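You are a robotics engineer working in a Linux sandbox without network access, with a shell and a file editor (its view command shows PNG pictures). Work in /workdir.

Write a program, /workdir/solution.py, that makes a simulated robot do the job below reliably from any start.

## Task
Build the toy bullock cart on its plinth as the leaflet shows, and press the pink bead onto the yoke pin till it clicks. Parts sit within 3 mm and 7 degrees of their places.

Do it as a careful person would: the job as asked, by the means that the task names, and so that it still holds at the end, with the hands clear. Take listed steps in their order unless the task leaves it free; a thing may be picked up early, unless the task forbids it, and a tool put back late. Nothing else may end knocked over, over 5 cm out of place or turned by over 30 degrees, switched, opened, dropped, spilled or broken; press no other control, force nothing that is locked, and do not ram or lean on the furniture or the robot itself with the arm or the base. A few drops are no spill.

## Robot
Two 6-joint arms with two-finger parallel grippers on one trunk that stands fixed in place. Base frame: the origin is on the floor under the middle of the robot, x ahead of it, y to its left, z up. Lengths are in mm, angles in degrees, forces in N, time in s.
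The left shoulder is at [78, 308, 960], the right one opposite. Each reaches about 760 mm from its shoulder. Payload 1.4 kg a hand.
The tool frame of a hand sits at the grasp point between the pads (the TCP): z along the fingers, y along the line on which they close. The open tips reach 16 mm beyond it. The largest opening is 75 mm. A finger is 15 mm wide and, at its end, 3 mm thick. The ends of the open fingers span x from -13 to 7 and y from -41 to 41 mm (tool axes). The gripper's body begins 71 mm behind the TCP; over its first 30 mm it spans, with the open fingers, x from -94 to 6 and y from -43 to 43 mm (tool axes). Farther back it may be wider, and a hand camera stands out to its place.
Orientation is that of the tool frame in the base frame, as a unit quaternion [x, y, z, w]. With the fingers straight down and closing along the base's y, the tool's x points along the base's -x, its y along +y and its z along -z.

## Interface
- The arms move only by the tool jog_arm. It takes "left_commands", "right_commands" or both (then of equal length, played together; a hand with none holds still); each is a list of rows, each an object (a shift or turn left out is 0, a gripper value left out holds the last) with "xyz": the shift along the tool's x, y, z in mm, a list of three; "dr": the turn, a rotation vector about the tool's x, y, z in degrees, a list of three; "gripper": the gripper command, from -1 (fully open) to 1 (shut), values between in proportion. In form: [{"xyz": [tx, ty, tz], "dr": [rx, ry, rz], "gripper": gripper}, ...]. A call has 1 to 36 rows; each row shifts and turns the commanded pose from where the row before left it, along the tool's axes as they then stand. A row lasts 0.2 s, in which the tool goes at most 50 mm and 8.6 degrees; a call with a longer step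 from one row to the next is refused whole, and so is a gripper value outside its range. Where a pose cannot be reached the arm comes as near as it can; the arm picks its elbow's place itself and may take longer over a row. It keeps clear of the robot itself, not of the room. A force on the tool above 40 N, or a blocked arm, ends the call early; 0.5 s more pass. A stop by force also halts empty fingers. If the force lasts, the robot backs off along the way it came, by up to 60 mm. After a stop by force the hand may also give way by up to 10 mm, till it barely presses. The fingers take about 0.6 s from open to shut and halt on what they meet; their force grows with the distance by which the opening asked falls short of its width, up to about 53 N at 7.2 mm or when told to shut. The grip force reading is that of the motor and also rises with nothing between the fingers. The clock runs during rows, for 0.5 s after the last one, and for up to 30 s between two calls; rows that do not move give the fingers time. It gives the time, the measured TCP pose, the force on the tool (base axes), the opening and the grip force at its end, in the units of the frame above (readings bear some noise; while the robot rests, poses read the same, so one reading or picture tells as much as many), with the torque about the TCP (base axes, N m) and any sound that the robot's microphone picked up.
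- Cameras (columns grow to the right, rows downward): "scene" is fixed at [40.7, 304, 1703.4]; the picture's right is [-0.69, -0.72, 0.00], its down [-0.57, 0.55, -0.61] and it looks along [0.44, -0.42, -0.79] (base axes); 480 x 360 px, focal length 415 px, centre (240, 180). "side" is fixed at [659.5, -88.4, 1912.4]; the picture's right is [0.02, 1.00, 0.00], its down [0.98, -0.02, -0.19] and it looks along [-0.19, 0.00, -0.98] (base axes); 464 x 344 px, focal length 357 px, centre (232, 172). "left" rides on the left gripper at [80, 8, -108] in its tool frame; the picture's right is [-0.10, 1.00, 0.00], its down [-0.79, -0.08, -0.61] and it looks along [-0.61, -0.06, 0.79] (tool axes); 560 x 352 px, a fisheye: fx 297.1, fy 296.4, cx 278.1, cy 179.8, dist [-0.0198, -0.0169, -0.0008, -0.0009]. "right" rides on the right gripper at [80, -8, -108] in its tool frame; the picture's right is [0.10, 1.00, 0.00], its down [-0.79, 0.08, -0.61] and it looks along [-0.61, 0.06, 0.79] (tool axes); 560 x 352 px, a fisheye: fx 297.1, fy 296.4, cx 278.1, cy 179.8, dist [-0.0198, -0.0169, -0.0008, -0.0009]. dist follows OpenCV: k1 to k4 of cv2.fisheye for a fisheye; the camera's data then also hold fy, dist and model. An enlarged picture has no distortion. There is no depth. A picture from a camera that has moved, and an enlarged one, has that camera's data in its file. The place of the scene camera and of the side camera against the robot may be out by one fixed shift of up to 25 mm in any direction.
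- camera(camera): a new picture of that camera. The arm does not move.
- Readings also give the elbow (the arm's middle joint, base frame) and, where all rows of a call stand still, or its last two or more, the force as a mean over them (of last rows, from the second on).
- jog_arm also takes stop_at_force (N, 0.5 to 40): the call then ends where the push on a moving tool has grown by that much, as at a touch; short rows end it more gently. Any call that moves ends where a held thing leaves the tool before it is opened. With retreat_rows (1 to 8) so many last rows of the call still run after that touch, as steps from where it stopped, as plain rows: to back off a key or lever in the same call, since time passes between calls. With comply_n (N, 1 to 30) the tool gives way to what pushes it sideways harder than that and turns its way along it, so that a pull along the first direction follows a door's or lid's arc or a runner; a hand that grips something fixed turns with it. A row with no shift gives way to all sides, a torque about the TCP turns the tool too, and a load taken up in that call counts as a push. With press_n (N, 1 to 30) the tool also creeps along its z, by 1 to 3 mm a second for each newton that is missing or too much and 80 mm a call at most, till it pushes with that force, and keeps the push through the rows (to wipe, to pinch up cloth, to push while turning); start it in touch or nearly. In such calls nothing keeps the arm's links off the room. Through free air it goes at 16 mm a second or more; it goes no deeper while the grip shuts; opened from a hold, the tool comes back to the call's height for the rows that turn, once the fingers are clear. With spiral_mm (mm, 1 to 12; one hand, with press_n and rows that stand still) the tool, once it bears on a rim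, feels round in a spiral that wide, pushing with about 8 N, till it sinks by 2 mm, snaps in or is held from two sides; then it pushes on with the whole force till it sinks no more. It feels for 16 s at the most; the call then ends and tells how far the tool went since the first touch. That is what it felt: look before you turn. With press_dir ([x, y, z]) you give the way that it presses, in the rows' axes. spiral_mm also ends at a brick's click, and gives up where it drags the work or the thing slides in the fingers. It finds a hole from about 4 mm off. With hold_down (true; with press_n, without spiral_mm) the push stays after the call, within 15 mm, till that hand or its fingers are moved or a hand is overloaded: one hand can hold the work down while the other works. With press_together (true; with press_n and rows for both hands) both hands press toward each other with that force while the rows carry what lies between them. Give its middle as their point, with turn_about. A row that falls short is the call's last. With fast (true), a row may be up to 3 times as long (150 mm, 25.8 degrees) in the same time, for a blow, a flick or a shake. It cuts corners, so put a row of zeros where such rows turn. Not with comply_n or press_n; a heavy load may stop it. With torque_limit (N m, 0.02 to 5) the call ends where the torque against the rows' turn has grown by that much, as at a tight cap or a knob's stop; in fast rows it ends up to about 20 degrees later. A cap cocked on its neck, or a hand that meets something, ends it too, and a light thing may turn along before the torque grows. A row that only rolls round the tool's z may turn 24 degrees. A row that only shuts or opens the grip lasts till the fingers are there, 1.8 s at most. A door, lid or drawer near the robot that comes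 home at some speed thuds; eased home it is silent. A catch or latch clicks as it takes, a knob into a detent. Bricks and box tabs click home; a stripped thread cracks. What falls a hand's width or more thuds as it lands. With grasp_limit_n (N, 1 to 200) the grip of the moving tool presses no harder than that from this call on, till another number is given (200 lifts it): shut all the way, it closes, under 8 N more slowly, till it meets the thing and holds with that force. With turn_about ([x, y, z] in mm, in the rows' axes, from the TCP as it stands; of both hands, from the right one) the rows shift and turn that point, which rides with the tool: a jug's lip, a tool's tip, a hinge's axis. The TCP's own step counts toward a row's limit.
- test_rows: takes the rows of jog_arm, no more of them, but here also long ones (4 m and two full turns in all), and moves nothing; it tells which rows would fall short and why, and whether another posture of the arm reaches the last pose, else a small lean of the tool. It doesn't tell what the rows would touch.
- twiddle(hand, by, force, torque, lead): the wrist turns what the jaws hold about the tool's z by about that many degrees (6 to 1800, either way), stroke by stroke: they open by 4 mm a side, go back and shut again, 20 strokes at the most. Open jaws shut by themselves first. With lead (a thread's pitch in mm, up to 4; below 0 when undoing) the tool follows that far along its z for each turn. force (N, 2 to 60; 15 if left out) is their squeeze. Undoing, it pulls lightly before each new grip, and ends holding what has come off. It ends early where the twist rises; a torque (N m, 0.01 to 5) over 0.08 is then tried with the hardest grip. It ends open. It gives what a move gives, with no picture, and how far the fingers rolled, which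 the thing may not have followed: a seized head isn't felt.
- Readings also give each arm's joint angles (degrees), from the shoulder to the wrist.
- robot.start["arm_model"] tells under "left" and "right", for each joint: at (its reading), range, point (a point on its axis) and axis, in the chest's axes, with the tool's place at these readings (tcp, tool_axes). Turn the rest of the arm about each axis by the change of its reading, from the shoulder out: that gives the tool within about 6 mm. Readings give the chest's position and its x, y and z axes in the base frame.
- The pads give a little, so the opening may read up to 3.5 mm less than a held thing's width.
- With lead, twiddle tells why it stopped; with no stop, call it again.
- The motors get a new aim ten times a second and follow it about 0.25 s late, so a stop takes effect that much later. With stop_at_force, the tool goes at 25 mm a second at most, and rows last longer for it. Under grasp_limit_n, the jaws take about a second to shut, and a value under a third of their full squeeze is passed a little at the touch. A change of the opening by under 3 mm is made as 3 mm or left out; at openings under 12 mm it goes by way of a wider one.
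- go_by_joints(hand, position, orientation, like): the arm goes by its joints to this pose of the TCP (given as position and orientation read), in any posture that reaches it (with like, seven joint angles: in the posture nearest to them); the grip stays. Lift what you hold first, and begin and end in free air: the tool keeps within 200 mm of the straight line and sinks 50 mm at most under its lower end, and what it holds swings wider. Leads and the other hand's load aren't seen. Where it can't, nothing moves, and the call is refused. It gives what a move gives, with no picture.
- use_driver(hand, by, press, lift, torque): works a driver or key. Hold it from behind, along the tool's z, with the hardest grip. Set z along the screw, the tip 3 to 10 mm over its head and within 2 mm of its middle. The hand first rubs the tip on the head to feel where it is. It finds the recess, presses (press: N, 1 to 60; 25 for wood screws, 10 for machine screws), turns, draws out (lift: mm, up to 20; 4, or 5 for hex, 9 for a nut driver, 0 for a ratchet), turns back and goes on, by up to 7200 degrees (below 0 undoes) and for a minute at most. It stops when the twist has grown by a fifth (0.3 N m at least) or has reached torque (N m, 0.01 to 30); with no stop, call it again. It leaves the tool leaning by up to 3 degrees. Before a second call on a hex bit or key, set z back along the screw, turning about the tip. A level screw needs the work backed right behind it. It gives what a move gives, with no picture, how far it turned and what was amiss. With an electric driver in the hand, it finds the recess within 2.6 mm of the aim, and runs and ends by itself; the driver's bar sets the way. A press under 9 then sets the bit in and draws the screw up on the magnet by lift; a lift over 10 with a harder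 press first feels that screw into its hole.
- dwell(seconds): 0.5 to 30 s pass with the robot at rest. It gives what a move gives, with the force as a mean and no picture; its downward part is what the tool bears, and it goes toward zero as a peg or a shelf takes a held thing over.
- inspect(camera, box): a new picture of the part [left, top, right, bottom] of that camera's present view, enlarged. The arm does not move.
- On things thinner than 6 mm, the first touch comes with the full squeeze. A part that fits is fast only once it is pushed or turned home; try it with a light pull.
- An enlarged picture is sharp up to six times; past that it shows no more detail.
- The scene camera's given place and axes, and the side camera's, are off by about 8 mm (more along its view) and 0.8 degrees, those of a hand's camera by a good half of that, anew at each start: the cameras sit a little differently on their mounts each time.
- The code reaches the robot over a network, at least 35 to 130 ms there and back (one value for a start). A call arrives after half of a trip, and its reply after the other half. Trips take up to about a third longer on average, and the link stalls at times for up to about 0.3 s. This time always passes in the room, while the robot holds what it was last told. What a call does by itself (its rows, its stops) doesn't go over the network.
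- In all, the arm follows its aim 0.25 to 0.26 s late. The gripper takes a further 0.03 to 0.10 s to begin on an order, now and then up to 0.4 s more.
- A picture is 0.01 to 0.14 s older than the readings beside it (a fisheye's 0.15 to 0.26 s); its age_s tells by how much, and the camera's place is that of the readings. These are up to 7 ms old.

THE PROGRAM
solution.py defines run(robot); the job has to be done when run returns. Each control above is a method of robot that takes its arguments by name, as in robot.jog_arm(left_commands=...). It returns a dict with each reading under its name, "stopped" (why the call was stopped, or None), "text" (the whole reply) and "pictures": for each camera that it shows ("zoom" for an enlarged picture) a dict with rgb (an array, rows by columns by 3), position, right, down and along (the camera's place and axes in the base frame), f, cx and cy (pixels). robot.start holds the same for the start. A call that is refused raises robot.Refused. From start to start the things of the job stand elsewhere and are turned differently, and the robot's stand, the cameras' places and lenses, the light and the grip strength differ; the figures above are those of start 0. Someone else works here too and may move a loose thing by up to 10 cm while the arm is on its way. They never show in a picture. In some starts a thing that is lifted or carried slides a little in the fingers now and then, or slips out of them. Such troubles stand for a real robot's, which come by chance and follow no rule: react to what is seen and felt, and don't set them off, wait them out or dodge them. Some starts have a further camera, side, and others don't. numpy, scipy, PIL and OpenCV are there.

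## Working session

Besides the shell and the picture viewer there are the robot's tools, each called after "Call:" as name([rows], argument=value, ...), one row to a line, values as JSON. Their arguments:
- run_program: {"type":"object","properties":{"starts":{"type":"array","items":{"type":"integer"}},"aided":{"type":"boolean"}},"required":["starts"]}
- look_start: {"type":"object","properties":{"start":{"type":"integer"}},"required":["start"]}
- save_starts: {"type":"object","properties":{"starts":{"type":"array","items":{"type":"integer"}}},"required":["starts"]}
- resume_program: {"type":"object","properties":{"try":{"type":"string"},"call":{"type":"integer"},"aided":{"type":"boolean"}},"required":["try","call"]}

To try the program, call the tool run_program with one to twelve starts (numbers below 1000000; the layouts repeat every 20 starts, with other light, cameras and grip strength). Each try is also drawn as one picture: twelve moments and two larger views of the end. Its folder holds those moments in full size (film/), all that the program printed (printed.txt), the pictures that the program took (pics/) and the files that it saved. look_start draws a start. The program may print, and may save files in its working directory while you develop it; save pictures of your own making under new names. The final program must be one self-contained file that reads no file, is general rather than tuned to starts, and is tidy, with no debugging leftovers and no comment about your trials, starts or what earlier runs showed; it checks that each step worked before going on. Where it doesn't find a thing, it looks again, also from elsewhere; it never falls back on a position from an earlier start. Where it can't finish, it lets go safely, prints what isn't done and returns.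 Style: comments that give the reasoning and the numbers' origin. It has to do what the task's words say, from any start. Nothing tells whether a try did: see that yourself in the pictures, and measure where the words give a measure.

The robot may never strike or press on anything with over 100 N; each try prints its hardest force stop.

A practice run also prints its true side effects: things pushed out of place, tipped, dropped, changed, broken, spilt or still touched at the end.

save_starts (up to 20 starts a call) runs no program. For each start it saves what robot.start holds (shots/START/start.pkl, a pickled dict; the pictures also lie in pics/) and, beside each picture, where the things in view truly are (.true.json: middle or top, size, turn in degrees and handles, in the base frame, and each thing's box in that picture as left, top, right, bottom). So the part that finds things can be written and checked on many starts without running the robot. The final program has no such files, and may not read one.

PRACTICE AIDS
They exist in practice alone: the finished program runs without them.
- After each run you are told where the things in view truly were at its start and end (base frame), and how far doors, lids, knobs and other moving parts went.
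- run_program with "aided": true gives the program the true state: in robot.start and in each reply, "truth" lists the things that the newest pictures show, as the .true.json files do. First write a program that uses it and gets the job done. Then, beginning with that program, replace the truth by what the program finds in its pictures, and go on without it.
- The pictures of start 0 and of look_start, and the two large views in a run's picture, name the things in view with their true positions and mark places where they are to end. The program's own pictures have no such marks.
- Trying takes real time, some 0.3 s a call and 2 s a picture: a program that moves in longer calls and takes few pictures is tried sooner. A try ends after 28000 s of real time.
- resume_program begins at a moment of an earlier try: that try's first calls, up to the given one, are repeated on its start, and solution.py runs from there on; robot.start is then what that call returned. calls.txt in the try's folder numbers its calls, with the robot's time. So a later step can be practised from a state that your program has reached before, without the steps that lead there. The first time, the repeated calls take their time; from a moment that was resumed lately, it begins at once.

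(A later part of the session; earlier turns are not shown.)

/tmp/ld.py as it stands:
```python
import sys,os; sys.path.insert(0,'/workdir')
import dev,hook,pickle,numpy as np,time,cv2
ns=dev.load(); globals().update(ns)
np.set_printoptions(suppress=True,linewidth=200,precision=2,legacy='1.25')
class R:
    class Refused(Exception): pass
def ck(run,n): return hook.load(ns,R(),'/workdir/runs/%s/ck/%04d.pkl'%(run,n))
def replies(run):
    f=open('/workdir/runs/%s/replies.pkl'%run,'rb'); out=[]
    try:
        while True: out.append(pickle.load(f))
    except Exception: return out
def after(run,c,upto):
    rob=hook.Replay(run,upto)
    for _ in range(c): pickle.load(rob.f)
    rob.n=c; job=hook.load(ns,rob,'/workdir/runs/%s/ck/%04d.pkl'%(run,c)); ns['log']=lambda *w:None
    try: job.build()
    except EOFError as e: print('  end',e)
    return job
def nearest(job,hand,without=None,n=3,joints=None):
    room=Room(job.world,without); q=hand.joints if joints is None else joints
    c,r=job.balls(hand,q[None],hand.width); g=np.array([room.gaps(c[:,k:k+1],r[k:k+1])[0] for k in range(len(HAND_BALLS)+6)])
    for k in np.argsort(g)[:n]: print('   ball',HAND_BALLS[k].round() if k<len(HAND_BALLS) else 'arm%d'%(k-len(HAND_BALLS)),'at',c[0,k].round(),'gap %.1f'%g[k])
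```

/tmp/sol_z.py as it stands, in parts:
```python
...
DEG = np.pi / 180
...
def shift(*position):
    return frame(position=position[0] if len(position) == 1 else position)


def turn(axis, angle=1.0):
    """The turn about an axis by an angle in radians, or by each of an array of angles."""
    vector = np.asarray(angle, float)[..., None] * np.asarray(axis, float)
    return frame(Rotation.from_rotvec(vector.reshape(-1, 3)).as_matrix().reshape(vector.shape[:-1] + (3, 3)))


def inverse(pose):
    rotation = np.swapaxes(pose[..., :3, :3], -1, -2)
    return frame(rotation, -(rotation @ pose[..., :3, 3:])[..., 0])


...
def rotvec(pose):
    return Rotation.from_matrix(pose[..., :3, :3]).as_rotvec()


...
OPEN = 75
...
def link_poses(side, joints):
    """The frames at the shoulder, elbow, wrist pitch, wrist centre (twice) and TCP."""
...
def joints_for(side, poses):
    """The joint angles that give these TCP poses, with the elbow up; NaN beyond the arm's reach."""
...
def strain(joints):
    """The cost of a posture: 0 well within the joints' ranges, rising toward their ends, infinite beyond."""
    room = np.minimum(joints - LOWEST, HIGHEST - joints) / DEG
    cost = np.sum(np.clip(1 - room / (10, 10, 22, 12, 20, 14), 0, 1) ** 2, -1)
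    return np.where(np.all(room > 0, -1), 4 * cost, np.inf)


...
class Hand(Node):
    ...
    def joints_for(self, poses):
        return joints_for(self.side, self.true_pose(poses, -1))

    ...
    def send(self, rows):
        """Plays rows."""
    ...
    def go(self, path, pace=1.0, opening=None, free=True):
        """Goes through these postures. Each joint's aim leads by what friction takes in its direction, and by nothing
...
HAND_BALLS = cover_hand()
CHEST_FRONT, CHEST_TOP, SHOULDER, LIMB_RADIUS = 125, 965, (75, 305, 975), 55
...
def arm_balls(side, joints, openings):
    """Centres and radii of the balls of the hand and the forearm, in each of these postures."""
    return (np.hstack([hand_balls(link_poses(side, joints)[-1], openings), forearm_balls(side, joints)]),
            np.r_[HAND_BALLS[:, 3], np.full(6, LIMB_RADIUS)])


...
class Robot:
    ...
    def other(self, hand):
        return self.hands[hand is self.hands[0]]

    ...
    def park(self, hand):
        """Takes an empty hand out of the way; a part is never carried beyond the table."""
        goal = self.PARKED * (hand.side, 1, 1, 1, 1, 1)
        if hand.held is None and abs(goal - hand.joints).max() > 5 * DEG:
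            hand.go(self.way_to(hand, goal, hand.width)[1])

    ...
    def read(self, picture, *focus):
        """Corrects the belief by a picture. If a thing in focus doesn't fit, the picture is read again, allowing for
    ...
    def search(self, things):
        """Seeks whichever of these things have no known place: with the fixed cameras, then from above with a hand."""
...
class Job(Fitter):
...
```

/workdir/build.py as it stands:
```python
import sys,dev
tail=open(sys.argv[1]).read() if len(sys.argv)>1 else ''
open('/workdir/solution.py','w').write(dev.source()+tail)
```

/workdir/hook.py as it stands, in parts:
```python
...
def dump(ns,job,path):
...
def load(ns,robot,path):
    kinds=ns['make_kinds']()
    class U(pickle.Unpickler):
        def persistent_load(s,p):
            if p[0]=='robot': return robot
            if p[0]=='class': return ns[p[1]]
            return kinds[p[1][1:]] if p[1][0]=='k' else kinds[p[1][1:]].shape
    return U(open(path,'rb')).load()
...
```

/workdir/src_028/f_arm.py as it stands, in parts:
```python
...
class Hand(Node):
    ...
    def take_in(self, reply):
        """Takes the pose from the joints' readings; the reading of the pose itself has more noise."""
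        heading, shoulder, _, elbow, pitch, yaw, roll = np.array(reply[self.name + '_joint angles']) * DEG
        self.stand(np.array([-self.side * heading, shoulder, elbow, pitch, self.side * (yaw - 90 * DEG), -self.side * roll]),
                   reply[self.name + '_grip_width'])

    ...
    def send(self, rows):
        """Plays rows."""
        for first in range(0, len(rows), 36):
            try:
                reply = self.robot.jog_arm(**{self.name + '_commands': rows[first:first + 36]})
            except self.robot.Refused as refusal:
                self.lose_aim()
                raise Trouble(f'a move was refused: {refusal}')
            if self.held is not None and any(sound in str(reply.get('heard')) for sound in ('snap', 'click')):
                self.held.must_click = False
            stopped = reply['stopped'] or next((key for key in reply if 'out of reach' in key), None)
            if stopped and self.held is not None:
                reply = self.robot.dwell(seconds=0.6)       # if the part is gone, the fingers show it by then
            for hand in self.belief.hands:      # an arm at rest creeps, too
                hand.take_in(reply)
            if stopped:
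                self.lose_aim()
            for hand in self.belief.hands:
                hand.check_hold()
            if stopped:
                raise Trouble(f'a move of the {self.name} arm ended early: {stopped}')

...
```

```bash
cd /workdir && cat > /tmp/b1.py <<'E'
exec(open('/tmp/ld.py').read())
import re,collections
out=pickle.load(open('runs/029_start1/out.pkl','rb'))
hits=[]; free=[]
for qs,t in out:
    m=re.search(r'\(row (\d+): ([^;]*);',t)
    if not m: free.append(qs); continue
    k=int(m.group(1)); sh=re.search(r'short by ([\d.]+) mm and ([\d.]+)',t)
    hits.append((qs[k-1],qs[k-2],float(sh.group(1)),float(sh.group(2)))); free.append(qs[:max(k-3,0)])
free=np.vstack(free)
pickle.dump((hits,free),open('/tmp/hits.pkl','wb'))
G=[]
for q,q0,mm,dg in hits:
    c,r=arm_balls(-1,q[None],[75]); c=c[0]
    g=np.maximum(c[:,0]-CHEST_FRONT,c[:,2]-CHEST_TOP)-r; k=g.argmin(); G.append(g[k])
    if len(G)<60: print('gap %.0f'%g[k],'ball',HAND_BALLS[k,:4].round() if k<len(HAND_BALLS) else 'arm%d'%(k-len(HAND_BALLS)),'at',c[k].round(),mm,dg,(q/DEG).round())
print(np.percentile(G,[0,5,25,50,75,95,100]))
import matplotlib
E
python /tmp/b1.py
```

```text
gap 90 ball [  84.   -6. -114.   21.] at [ 236. -138.  974.] 8.0 2.0 [ 25. -10. 133.  14.  -3.  40.]
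gap 3 ball [  84.    6. -114.   21.] at [149. -77. 897.] 5.0 1.0 [ 47.  15. 131.  15.   2.  39.]
gap 22 ball arm0 at [ 194.  -88. 1042.] 12.0 3.0 [ 58.  11. 137.  10.   2. -27.]
gap 30 ball [  84.    6. -114.   21.] at [ 176. -146.  968.] 8.0 1.0 [ 46. -21. 139.  10.   3.   7.]
gap 84 ball arm1 at [ 264. -311. 1102.] 9.0 2.0 [ -3.   5. 136.   4.  27.  36.]
gap -32 ball [  84.    6. -114.   21.] at [114. -15. 827.] 4.0 2.0 [ 71.  39. 105.  39. -41.  48.]
gap 95 ball [  84.   -6. -114.   21.] at [ 241. -135.  958.] 9.0 2.0 [ 25.  -1. 129.  15.   3.  35.]
gap 5 ball [ -44.    0. -166.   54.] at [ 184.  -34. 1001.] 5.0 2.0 [ 65.   9. 132.  13.  -0. -19.]
gap 16 ball [  84.    6. -114.   21.] at [ 160.  -19. 1002.] 6.0 2.0 [ 52.   7. 115.  19.  14.  38.]
gap 114 ball arm1 at [ 294. -231. 1129.] 18.0 4.0 [ 16.  10. 121.  13.  24.  14.]
gap 30 ball [  84.    6. -114.   21.] at [176. -11. 912.] 3.0 1.0 [ 54.  22. 111.  28. -14.  45.]
gap -14 ball [-84.  39. -83.  19.] at [130. 167. 881.] 4.0 3.0 [  77.   63.   50.   63.    0. -100.]
gap 40 ball arm0 at [ 220.  -74. 1060.] 9.0 4.0 [ 55.  13. 129.  16.   7. -51.]
gap 19 ball [  84.    6. -114.   21.] at [165. -71. 913.] 5.0 2.0 [ 64.  22. 113.  27.  -7.   4.]
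gap 74 ball [  84.    6. -114.   21.] at [220. -99. 974.] 11.0 4.0 [ 31.   4. 126.  15.  18.  36.]
gap -16 ball [  84.    6. -114.   21.] at [130. -55. 924.] 5.0 1.0 [ 67.  16. 117.  24.  -7.  14.]
gap 73 ball [ -44.    0. -166.   54.] at [ 252.  -44. 1050.] 9.0 3.0 [ 53.   7. 122.  19.   7. -20.]
gap 105 ball [ -44.    0. -166.   54.] at [ 284. -144. 1114.] 14.0 2.0 [ 35. -11. 128.  13.  10. -12.]
gap 64 ball [  84.    6. -114.   21.] at [ 210. -114.  931.] 3.0 1.0 [ 47.   8. 123.  16.  12.  -0.]
gap 37 ball [-58.  11. -56.  15.] at [178.   7. 878.] 4.0 1.0 [ 52.  22. 128.  14.  30. -43.]
gap 8 ball [-84.  39. -83.  19.] at [152.  85. 880.] 6.0 3.0 [ 68.  34. 105.  35.   3. -44.]
gap 7 ball [  84.   -6. -114.   21.] at [153. -75. 967.] 8.0 4.0 [ 38.  -8. 144.   7.  10.  64.]
gap 43 ball [ -3.  11. -56.  15.] at [183. -12. 913.] 7.0 2.0 [ 54.   8. 128.  14.  18. -13.]
gap 124 ball arm1 at [ 275. -248. 1144.] 21.0 6.0 [ 14.   3. 124.  16.   6.  37.]
gap 33 ball [  84.    6. -114.   21.] at [ 179. -118.  920.] 10.0 3.0 [ 58.   8. 127.  18.   1.  -5.]
gap 18 ball [  84.    6. -114.   21.] at [ 164. -107.  875.] 11.0 3.0 [ 58.  30. 118.  27.  -3.   4.]
gap 77 ball [ -44.    0. -166.   54.] at [ 256. -102. 1080.] 15.0 4.0 [ 45.  -6. 129.  17.  -4. -17.]
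gap 71 ball arm1 at [ 251. -128. 1086.] 5.0 1.0 [ 42.  17. 125.  18.  10.  -9.]
gap 42 ball [  84.    6. -114.   21.] at [188. -62. 985.] 3.0 1.0 [ 48.   5. 118.  15.  23.  19.]
gap 23 ball [  84.    6. -114.   21.] at [169. -32. 980.] 9.0 4.0 [ 49.   4. 121.  20.   1.  44.]
gap 30 ball [  84.    6. -114.   21.] at [176. -81. 917.] 7.0 2.0 [ 58.  19. 116.  24.   3.   4.]
gap 110 ball arm0 at [ 290. -229. 1115.] 6.0 1.0 [ 17.  -1. 131.  12.   5.  -4.]
gap 106 ball arm3 at [ 278. -311. 1126.] 25.0 6.0 [ -3.  28. 118.  17.  12.  31.]
gap 118 ball arm1 at [ 286. -234. 1138.] 9.0 1.0 [ 16.   7. 121.  14.  12.  -8.]
gap 63 ball [-84.  39. -83.  19.] at [207. 150. 999.] 3.0 2.0 [ 69.  30.  82.  41. -18. -54.]
gap 22 ball [  84.   -6. -114.   21.] at [ 168. -106.  888.] 9.0 2.0 [ 39.   1. 144.  11. -15.  55.]
gap 97 ball [  84.   -6. -114.   21.] at [ 243. -167.  946.] 16.0 5.0 [ 16.   2. 133.  12.  16.  34.]
gap 98 ball arm2 at [ 273. -231. 1118.] 22.0 4.0 [ 18.  18. 123.  21.   3. -22.]
gap 36 ball [-58.  11. -56.  15.] at [176. 204. 953.] 6.0 3.0 [ 70.  43.  69.  44.   9. -25.]
gap 112 ball arm1 at [ 265. -282. 1132.] 8.0 1.0 [  5.   1. 129.  12.   3.   1.]
gap 29 ball [  84.    6. -114.   21.] at [ 175. -106.  917.] 8.0 2.0 [ 56.  12. 124.  21. -10.   7.]
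gap 77 ball [  84.    6. -114.   21.] at [ 223. -182.  941.] 15.0 2.0 [ 27.  -6. 135.  12.  12.   6.]
gap 8 ball [-84.  39. -83.  19.] at [152.  26. 980.] 7.0 3.0 [ 65.  -2. 134.  12.   1. -32.]
gap 125 ball arm0 at [ 283. -236. 1145.] 9.0 1.0 [ 16.  -6. 128.  12.   1.  12.]
gap 71 ball [  84.   -6. -114.   21.] at [ 217. -258.  899.] 14.0 3.0 [ -4.  -1. 145.  11.   4.  25.]
gap 23 ball [  84.   -6. -114.   21.] at [ 126.  -33. 1009.] 9.0 2.0 [ 58.  -5. 123.  16.   4.  43.]
gap 54 ball [  84.    6. -114.   21.] at [ 200. -101.  919.] 5.0 1.0 [ 41.  12. 124.  19.  -2.  24.]
gap 58 ball [ -44.    0. -166.   54.] at [ 229.   -3. 1077.] 8.0 4.0 [ 60.   9. 114.  23.   1. -30.]
gap 8 ball arm1 at [ 177.   -9. 1028.] 3.0 2.0 [ 68.  36. 114.  30. -20. -40.]
gap 31 ball [  84.   -6. -114.   21.] at [ 177. -105.  907.] 10.0 4.0 [ 34.  25. 130.  11.  35.  41.]
gap 50 ball [  84.    6. -114.   21.] at [196. -24. 969.] 4.0 2.0 [ 63.  19. 100.  29.   4.  -2.]
gap 40 ball [  84.    6. -114.   21.] at [186. -71. 988.] 10.0 2.0 [ 51.  -0. 119.  19.   7.  17.]
gap 11 ball [  84.    6. -114.   21.] at [ 157. -111.  942.] 9.0 2.0 [ 52.  -6. 134.  14.  -6.  18.]
gap 93 ball [  84.    6. -114.   21.] at [ 239. -176.  951.] 15.0 3.0 [ 29.  -4. 130.  15.   4.   6.]
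gap 83 ball [  84.    6. -114.   21.] at [ 229. -213.  836.] 7.0 2.0 [ 28.  44. 117.  30. -10.   0.]
gap 91 ball arm2 at [ 271. -217. 1092.] 19.0 4.0 [ 21.  23. 128.  15.  29.  -1.]
gap 97 ball arm1 at [ 250. -301. 1117.] 9.0 3.0 [ -0.  -0. 136.  13.   2.  51.]
gap 78 ball [ -44.    0. -166.   54.] at [ 257. -150. 1097.] 14.0 3.0 [ 37. -16. 135.  11.   9. -23.]
gap 111 ball arm2 at [ 251. -293. 1131.] 10.0 2.0 [  2.  11. 129.  12.  10.  -2.]
[-41.16 -22.57   9.72  40.67  81.91 113.38 133.89]Traceback (most recent call last):
  File "/tmp/b1.py", line 18, in <module>
    import matplotlib
ModuleNotFoundError: No module named 'matplotlib'
```

```bash
cd /workdir && cat > x7.py <<'E'

def run(robot):
    import pickle, time, re, os
    job = Job(robot); L, R = job.hands; out = []; rng = np.random.default_rng(0); t0 = time.time()
    hand = L if os.getcwd().endswith('start0') else R; side = hand.side
    job.park(job.other(hand))
    for home in ([10, 10, 80, 60, 0, 0], [25, 40, 80, 30, 0, 0]):
        hand.go([np.array(home) * DEG * (-side, 1, 1, 1, 1, 1)]); hand.send([{}] * 3); n = 0; aim = hand.aim + hand.bias
        while time.time() - t0 < 420 and n < 300:
            pos = (rng.uniform(120, 380), side * rng.uniform(-250, 450), rng.uniform(750, 1050))
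            tool = shift(pos) @ turn(Z, rng.uniform(0, 6.28)) @ turn(Y, (180 - rng.uniform(0, 100)) * DEG) @ turn(Z, rng.uniform(0, 6.28))
            g = joints_for(side, tool)
            if not np.isfinite(strain(g)): continue
            path = np.linspace(aim, g, 200)
            c, r = arm_balls(side, path, np.full(200, OPEN))
            d = (np.maximum(c[..., 0] - CHEST_FRONT, c[..., 2] - CHEST_TOP) - r).min(1)
            if d.min() > 30 or d[0] < 110: continue
            a, b = np.argmax(d < 110), (np.argmax(d < -40) or 199)
            qs = list(np.linspace(aim, path[a], 9)[1:]) + list(np.linspace(path[a], path[b], 29)[1:])
            P = link_poses(side, np.array([aim] + qs))[-1]; M = inverse(P[:-1]) @ P[1:]
            rows = [{'xyz': x, 'dr': r} for x, r in zip(M[:, :3, 3].tolist(), (rotvec(M) / DEG).tolist())]
            r = robot.test_rows(**{hand.name + '_commands': rows}); n += 1
            out.append((np.array(qs), r['text'])); pickle.dump(out, open('out.pkl', 'wb'))
    print(time.time() - t0, n, out[0][1], out[1][1], sep='\n')
E
python build.py x7.py
```

```text
(no output)
```

Call:
run_program(starts=[1])

```text
start 1: the program ran to its end; ended at 38 s after 605 calls; force stops 0; side effects: none; picture: runs/030_start1/film.png
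truly, at the start (base frame, mm): cart plinth middle [547.0, -51.0, 777.0], turned -168.0 degrees; brass linchpin middle [442.0, 191.0, 761.0], turned -15.0 degrees; cart side rail middle [550.0, -269.0, 768.0], turned -85.0 degrees; cart wheel middle [492.0, 226.0, 785.0], turned -86.0 degrees; cart wheel middle [484.0, 350.0, 785.0], turned -86.0 degrees; brass linchpin middle [537.0, 113.0, 755.0], turned -44.0 degrees; cart side rail middle [594.0, -266.0, 768.0], turned -85.0 degrees; red cart stake middle [446.0, -286.0, 777.0], turned 95.0 degrees; wooden bullock middle [702.0, -401.0, 798.0], turned -39.0 degrees; yellow cart stake middle [442.0, -236.0, 777.0], turned 95.0 degrees; red cart stake middle [450.0, -336.0, 777.0], turned 95.0 degrees; red cart stake middle [491.0, -232.0, 777.0], turned 95.0 degrees; cart bed middle [603.0, 295.0, 782.0], turned -86.0 degrees; yellow cart stake middle [500.0, -332.0, 777.0], turned 95.0 degrees; red cart stake middle [495.0, -282.0, 777.0], turned 95.0 degrees; toy milk churn middle [349.0, -358.0, 752.0], turned 55.0 degrees
truly, at the end (base frame, mm): cart plinth middle [547.0, -51.0, 777.0], turned -168.0 degrees; brass linchpin middle [447.0, 192.0, 761.0], turned -15.0 degrees; cart side rail middle [550.0, -269.0, 768.0], turned -85.0 degrees; cart wheel middle [492.0, 226.0, 785.0], turned -86.0 degrees; cart wheel middle [484.0, 351.0, 785.0], turned -86.0 degrees; brass linchpin middle [537.0, 113.0, 755.0], turned -44.0 degrees; cart side rail middle [594.0, -266.0, 768.0], turned -85.0 degrees; red cart stake middle [446.0, -286.0, 777.0], turned 95.0 degrees; wooden bullock middle [702.0, -401.0, 798.0], turned -39.0 degrees; yellow cart stake middle [442.0, -236.0, 777.0], turned 95.0 degrees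; red cart stake middle [450.0, -336.0, 777.0], turned 95.0 degrees; red cart stake middle [491.0, -232.0, 777.0], turned 95.0 degrees; cart bed middle [603.0, 296.0, 782.0], turned -86.0 degrees; yellow cart stake middle [500.0, -332.0, 777.0], turned 95.0 degrees; red cart stake middle [495.0, -282.0, 777.0], turned 95.0 degrees; toy milk churn middle [349.0, -358.0, 752.0], turned 55.0 degrees
137.5070357322693
300
right hand would fall short: row 33, 34, 35, 36 (row 33: the arm would meet the robot's body; short by 4.0 mm and 0.0 degrees; no clear posture reaches the last pose from here; it does with the tool turned by [-1.0, 15.0, 3.0] degrees about the base axes)
right hand would fall short: row 33, 34, 35, 36 (row 33: the arm would meet the robot's body; short by 8.0 mm and 1.0 degrees; no clear posture reaches the last pose from here)
```

```bash
cd /workdir && sed -i 's/029_start1/030_start1/; s/^import matplotlib//; s/if not m: free.append(qs); continue/if not m: free.append(qs); continue\n    if "body" not in m.group(2): print("OTHER",m.group(2)); continue/; s/len(G)<60/len(G)<45/' /tmp/b1.py && python /tmp/b1.py | sort | uniq -c | sort -k1,1nr | head -70
```

```text
      1 OTHER the arm would meet the other arm
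      1 [-41.9  -34.47 -17.03   5.2   26.93  36.16  41.68]
      1 gap -1 ball [  84.   -6. -114.   21.] at [ 145. -158.  955.] 5.0 1.0 [ 21.  -6. 140.  58. -15.  70.]
      1 gap -1 ball arm1 at [ 179.    7. 1010.] 5.0 1.0 [ 69.  41. 110. -36. -29.  47.]
      1 gap -10 ball [ -44.    0. -166.   54.] at [ 169. -509.  799.] 4.0 6.0 [-63.  67. 117.  74.  55.  28.]
      1 gap -12 ball arm1 at [168. -45. 995.] 3.0 2.0 [ 67.  37. 128.  19. -39. -49.]
      1 gap -14 ball [ -44.    0. -166.   54.] at [ 158.   68. 1005.] 10.0 1.0 [ 75.  24. 123. -39. -23.  11.]
      1 gap -16 ball [  84.    6. -114.   21.] at [ 130. -145.  939.] 7.0 2.0 [ 51.  39. 115.  71. -24.  30.]
      1 gap -17 ball [  72.   -6. -114.   21.] at [ 89.  19. 969.] 10.0 1.0 [ 64.  16. 118.  28.   8.  69.]
      1 gap -18 ball [-84. -39. -83.  19.] at [ 126. -546.  777.] 7.0 4.0 [-69.  56. 105.  69.  18.  35.]
      1 gap -2 ball [ -3. -11. -56.  15.] at [ 138. -290.  962.] 7.0 2.0 [-13. -40. 146.  64.   5.  67.]
      1 gap -22 ball arm2 at [158. -23. 992.] 4.0 0.0 [ 71.  51. 116. -44. -62.  -3.]
      1 gap -23 ball [  84.   -6. -114.   21.] at [123.  45. 927.] 8.0 1.0 [59. 42. 94. 63.  5. 72.]
      1 gap -27 ball [ -44.    0. -166.   54.] at [ 152. -177.  748.] 3.0 4.0 [ 53.  79. 127.  52. -57. -59.]
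      1 gap -29 ball [  84.    6. -114.   21.] at [117.   6. 908.] 4.0 1.0 [ 77.  42.  84.  57. -40.  27.]
      1 gap -3 ball [  84.   -6. -114.   21.] at [143.  83. 861.] 5.0 1.0 [ 64.  34. 105.  48. -25. 104.]
      1 gap -31 ball [  84.   -6. -114.   21.] at [  59. -361.  955.] 6.0 2.0 [-48. -16. 145.  76.  46. -61.]
      1 gap -31 ball [ -44.    0. -166.   54.] at [ 148. -563.  988.] 5.0 2.0 [-72.  23. 119.  74.  32. -33.]
      1 gap -34 ball arm1 at [146.  35. 948.] 13.0 2.0 [ 76.  54. 106. -43. -24. -86.]
      1 gap -37 ball [-84. -13. -83.  19.] at [ 105. -166.  947.] 4.0 4.0 [ 77. -17. 145.  73. -30. -68.]
      1 gap -4 ball [ -3.  39. -83.  19.] at [140. -36. 947.] 5.0 1.0 [ 69.  19. 109.  62. -18.  11.]
      1 gap -41 ball arm1 at [139.  43. 940.] 7.0 0.0 [ 77.  56. 104. -72. -74. -60.]
      1 gap -5 ball [-35.   5. -23.   7.] at [ 126. -275.  967.] 5.0 3.0 [ 41. -32. 137.  81.  -5. -93.]
      1 gap 12 ball [ -3.  11. -56.  15.] at [152. -61. 899.] 7.0 2.0 [ 63.  14. 120.  45.  -5. -14.]
      1 gap 14 ball [ 5. -0. 14.  3.] at [ 141. -161.  778.] 5.0 3.0 [ -1.  65. 126.  51.  59.  10.]
      1 gap 15 ball [  72.   -6. -114.   21.] at [ 134. -334. 1001.] 5.0 2.0 [-55. -13. 143.  51.  40.   8.]
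      1 gap 16 ball [-84.  39. -83.  19.] at [160. -56. 895.] 5.0 2.0 [ 56.  19. 125.  39.   5. -82.]
      1 gap 18 ball [  84.    6. -114.   21.] at [164.  45. 873.] 6.0 1.0 [67. 57. 70. 49.  5. 12.]
      1 gap 23 ball [  84.    6. -114.   21.] at [ 169. -177.  890.] 4.0 1.0 [ 51.  21. 129.  27.   3.  -7.]
      1 gap 23 ball [ -3.  11. -56.  15.] at [ 163. -159.  909.] 8.0 1.0 [ 36.  -5. 142.  37.  23. -41.]
      1 gap 23 ball [-58.  11. -56.  15.] at [163. -36. 913.] 11.0 3.0 [ 47.  17. 133.   8.  68. -95.]
      1 gap 28 ball [  84.    6. -114.   21.] at [ 174. -120.  945.] 5.0 2.0 [ 57.  47. 101.  72. -18.   6.]
      1 gap 30 ball [ 5.  0. 14.  3.] at [ 157. -428.  857.] 5.0 1.0 [-26.  31. 117.  72. -12. -72.]
      1 gap 30 ball [ 5.  0. 14.  3.] at [ 157. -432.  773.] 5.0 1.0 [-16.  31. 135.  41. -17. -92.]
      1 gap 31 ball [-58.  11. -56.  15.] at [172.  35. 862.] 5.0 1.0 [ 64.  32. 104.  45.  -1. -36.]
      1 gap 31 ball [-58. -11. -56.  15.] at [ 171. -453.  790.] 3.0 1.0 [-51.  34. 131.  38.  17.  45.]
      1 gap 32 ball [  84.   -6. -114.   21.] at [ 178. -297.  824.] 5.0 1.0 [  8.  35. 138.  17. -51.  22.]
      1 gap 32 ball [-58. -11. -56.  15.] at [ 173. -470.  816.] 4.0 2.0 [-52.  49. 110.  75.  16.  23.]
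      1 gap 34 ball [ -3. -11. -56.  15.] at [ 174. -352.  903.] 4.0 2.0 [-38.  30. 129.  68.  24.  34.]
      1 gap 34 ball [-6.  0. 14.  3.] at [ 161. -197.  794.] 6.0 2.0 [ 45.  52. 106.  72.   1. -47.]
      1 gap 35 ball [ -3. -11. -56.  15.] at [ 176. -305.  832.] 5.0 1.0 [ -3.  15. 148.  30.  -8.  64.]
      1 gap 35 ball [-58.  11. -56.  15.] at [ 176. -112.  865.] 4.0 1.0 [ 37.  22. 133.  35.  32. -74.]
      1 gap 35 ball [-84.  39. -83.  19.] at [179. -27. 882.] 5.0 2.0 [ 56.  30. 113.  52.  -2. -60.]
      1 gap 37 ball [-6.  0. 14.  3.] at [ 165. -303.  854.] 3.0 1.0 [ 23.  36. 121.  79.   0. -99.]
      1 gap 5 ball [  84.    6. -114.   21.] at [ 151. -112.  856.] 4.0 1.0 [ 58.  31. 118.  41. -46.  40.]
      1 gap 8 ball [ -44.    0. -166.   54.] at [187.  39. 981.] 4.0 2.0 [ 70.  37.  97.  74. -21.  -6.]
```

```bash
cd /workdir && cat > /tmp/b2.py <<'E'
exec(open('/tmp/ld.py').read())
hits,free=pickle.load(open('/tmp/hits.pkl','rb'))
H=np.array([h[0] for h in hits])
def G(side,q,front,top):
    c,r=arm_balls(side,q,np.full(len(q),75)); g=np.maximum(c[...,0]-front,c[...,2]-top)-r
    return g[:,r<30].min(1), g[:,r>=30].min(1)
for front,top in ((125,965),(160,990),(165,1000),(170,1000),(170,1010)):
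    a,b=G(-1,H,front,top); m=np.minimum(a,b+30)
    print(front,top,np.sort(np.minimum(a,b))[-6:].round(),np.sort(m)[-6:].round(), 'free lost', np.mean(np.minimum(*G(-1,free,front,top))<0).round(2))
rs=replies('028_start29')
for i,(n,a,r) in enumerate(rs):
    ks=[k for k in r if 'out of reach' in k]
    if ks:
        name=ks[0].split()[0]; side=1 if name=='left' else -1
        h,s,_,e,p,y,ro=np.array(r[name+'_joint angles'])*DEG; q=np.array([-side*h,s,e,p,side*(y-90*DEG),-side*ro])
        c,rr=arm_balls(side,q[None],[r[name+'_grip_width']]); g=(np.maximum(c[...,0]-125,c[...,2]-965)-rr)[0]
        k=np.argmin(np.where(rr<30,g,1e9))
        print(i,name,(q/DEG).round(),np.round(G(side,q[None],125,965)).ravel(),HAND_BALLS[k,:4],c[0,k].round(), 'wrist',c[0,-6].round())
E
python /tmp/b2.py
```

```text
125 965 [38. 38. 39. 39. 40. 42.] [38. 38. 39. 39. 40. 42.] free lost 0.06
160 990 [4. 4. 5. 6. 7. 8.] [4. 4. 5. 6. 7. 8.] free lost 0.19
165 1000 [-2. -1. -1. -0.  1.  2.] [-2. -1. -1. -0.  1.  2.] free lost 0.23
170 1000 [-6. -6. -5. -4. -3. -2.] [-6. -6. -5. -4. -3. -2.] free lost 0.25
170 1010 [-7. -7. -6. -6. -5. -3.] [-7. -7. -6. -6. -5. -3.] free lost 0.27
249 right [-41.  46. 131.  75.  56.  40.] [39. 44.] [-84. -39. -83.  19.] [ 183. -355.  845.] wrist [ 276. -486.  904.]
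253 right [-41.  46. 131.  75.  57.  40.] [40. 44.] [-84. -39. -83.  19.] [ 184. -354.  845.] wrist [ 276. -486.  904.]
271 right [-41.  46. 131.  75.  57.  40.] [40. 44.] [-84. -39. -83.  19.] [ 184. -354.  845.] wrist [ 276. -485.  903.]
275 right [-41.  46. 131.  75.  57.  40.] [40. 44.] [-84. -39. -83.  19.] [ 184. -354.  845.] wrist [ 276. -485.  903.]
292 right [-40.  46. 131.  74.  57.  41.] [39. 43.] [-84. -39. -83.  19.] [ 183. -353.  844.] wrist [ 276. -484.  903.]
658 left [ 42.  50. 126.  76. -54. -42.] [45. 51.] [-84.  39. -83.  19.] [189. 370. 833.] wrist [282. 503. 890.]
662 left [ 42.  50. 126.  76. -54. -42.] [45. 51.] [-84.  39. -83.  19.] [189. 370. 833.] wrist [282. 503. 889.]
686 left [ 44.  49. 125.  76. -52. -41.] [45. 51.] [-84.  39. -83.  19.] [189. 378. 834.] wrist [281. 509. 897.]
690 left [ 44.  49. 125.  76. -52. -41.] [45. 51.] [-84.  39. -83.  19.] [189. 378. 833.] wrist [280. 509. 896.]
810 left [-10.   7. 149.  12.  12.  -7.] [22. 54.] [  84.   -6. -114.   21.] [168. 270. 870.] wrist [ 265.  262. 1023.]
827 left [ -2.  13. 147.   7.   1.   2.] [37. 70.] [  84.   -6. -114.   21.] [183. 296. 856.] wrist [ 278.  294. 1008.]
836 left [ -7.   6. 150.  10.   7.  -2.] [19. 50.] [  84.   -6. -114.   21.] [165. 283. 868.] wrist [ 260.  274. 1021.]
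```

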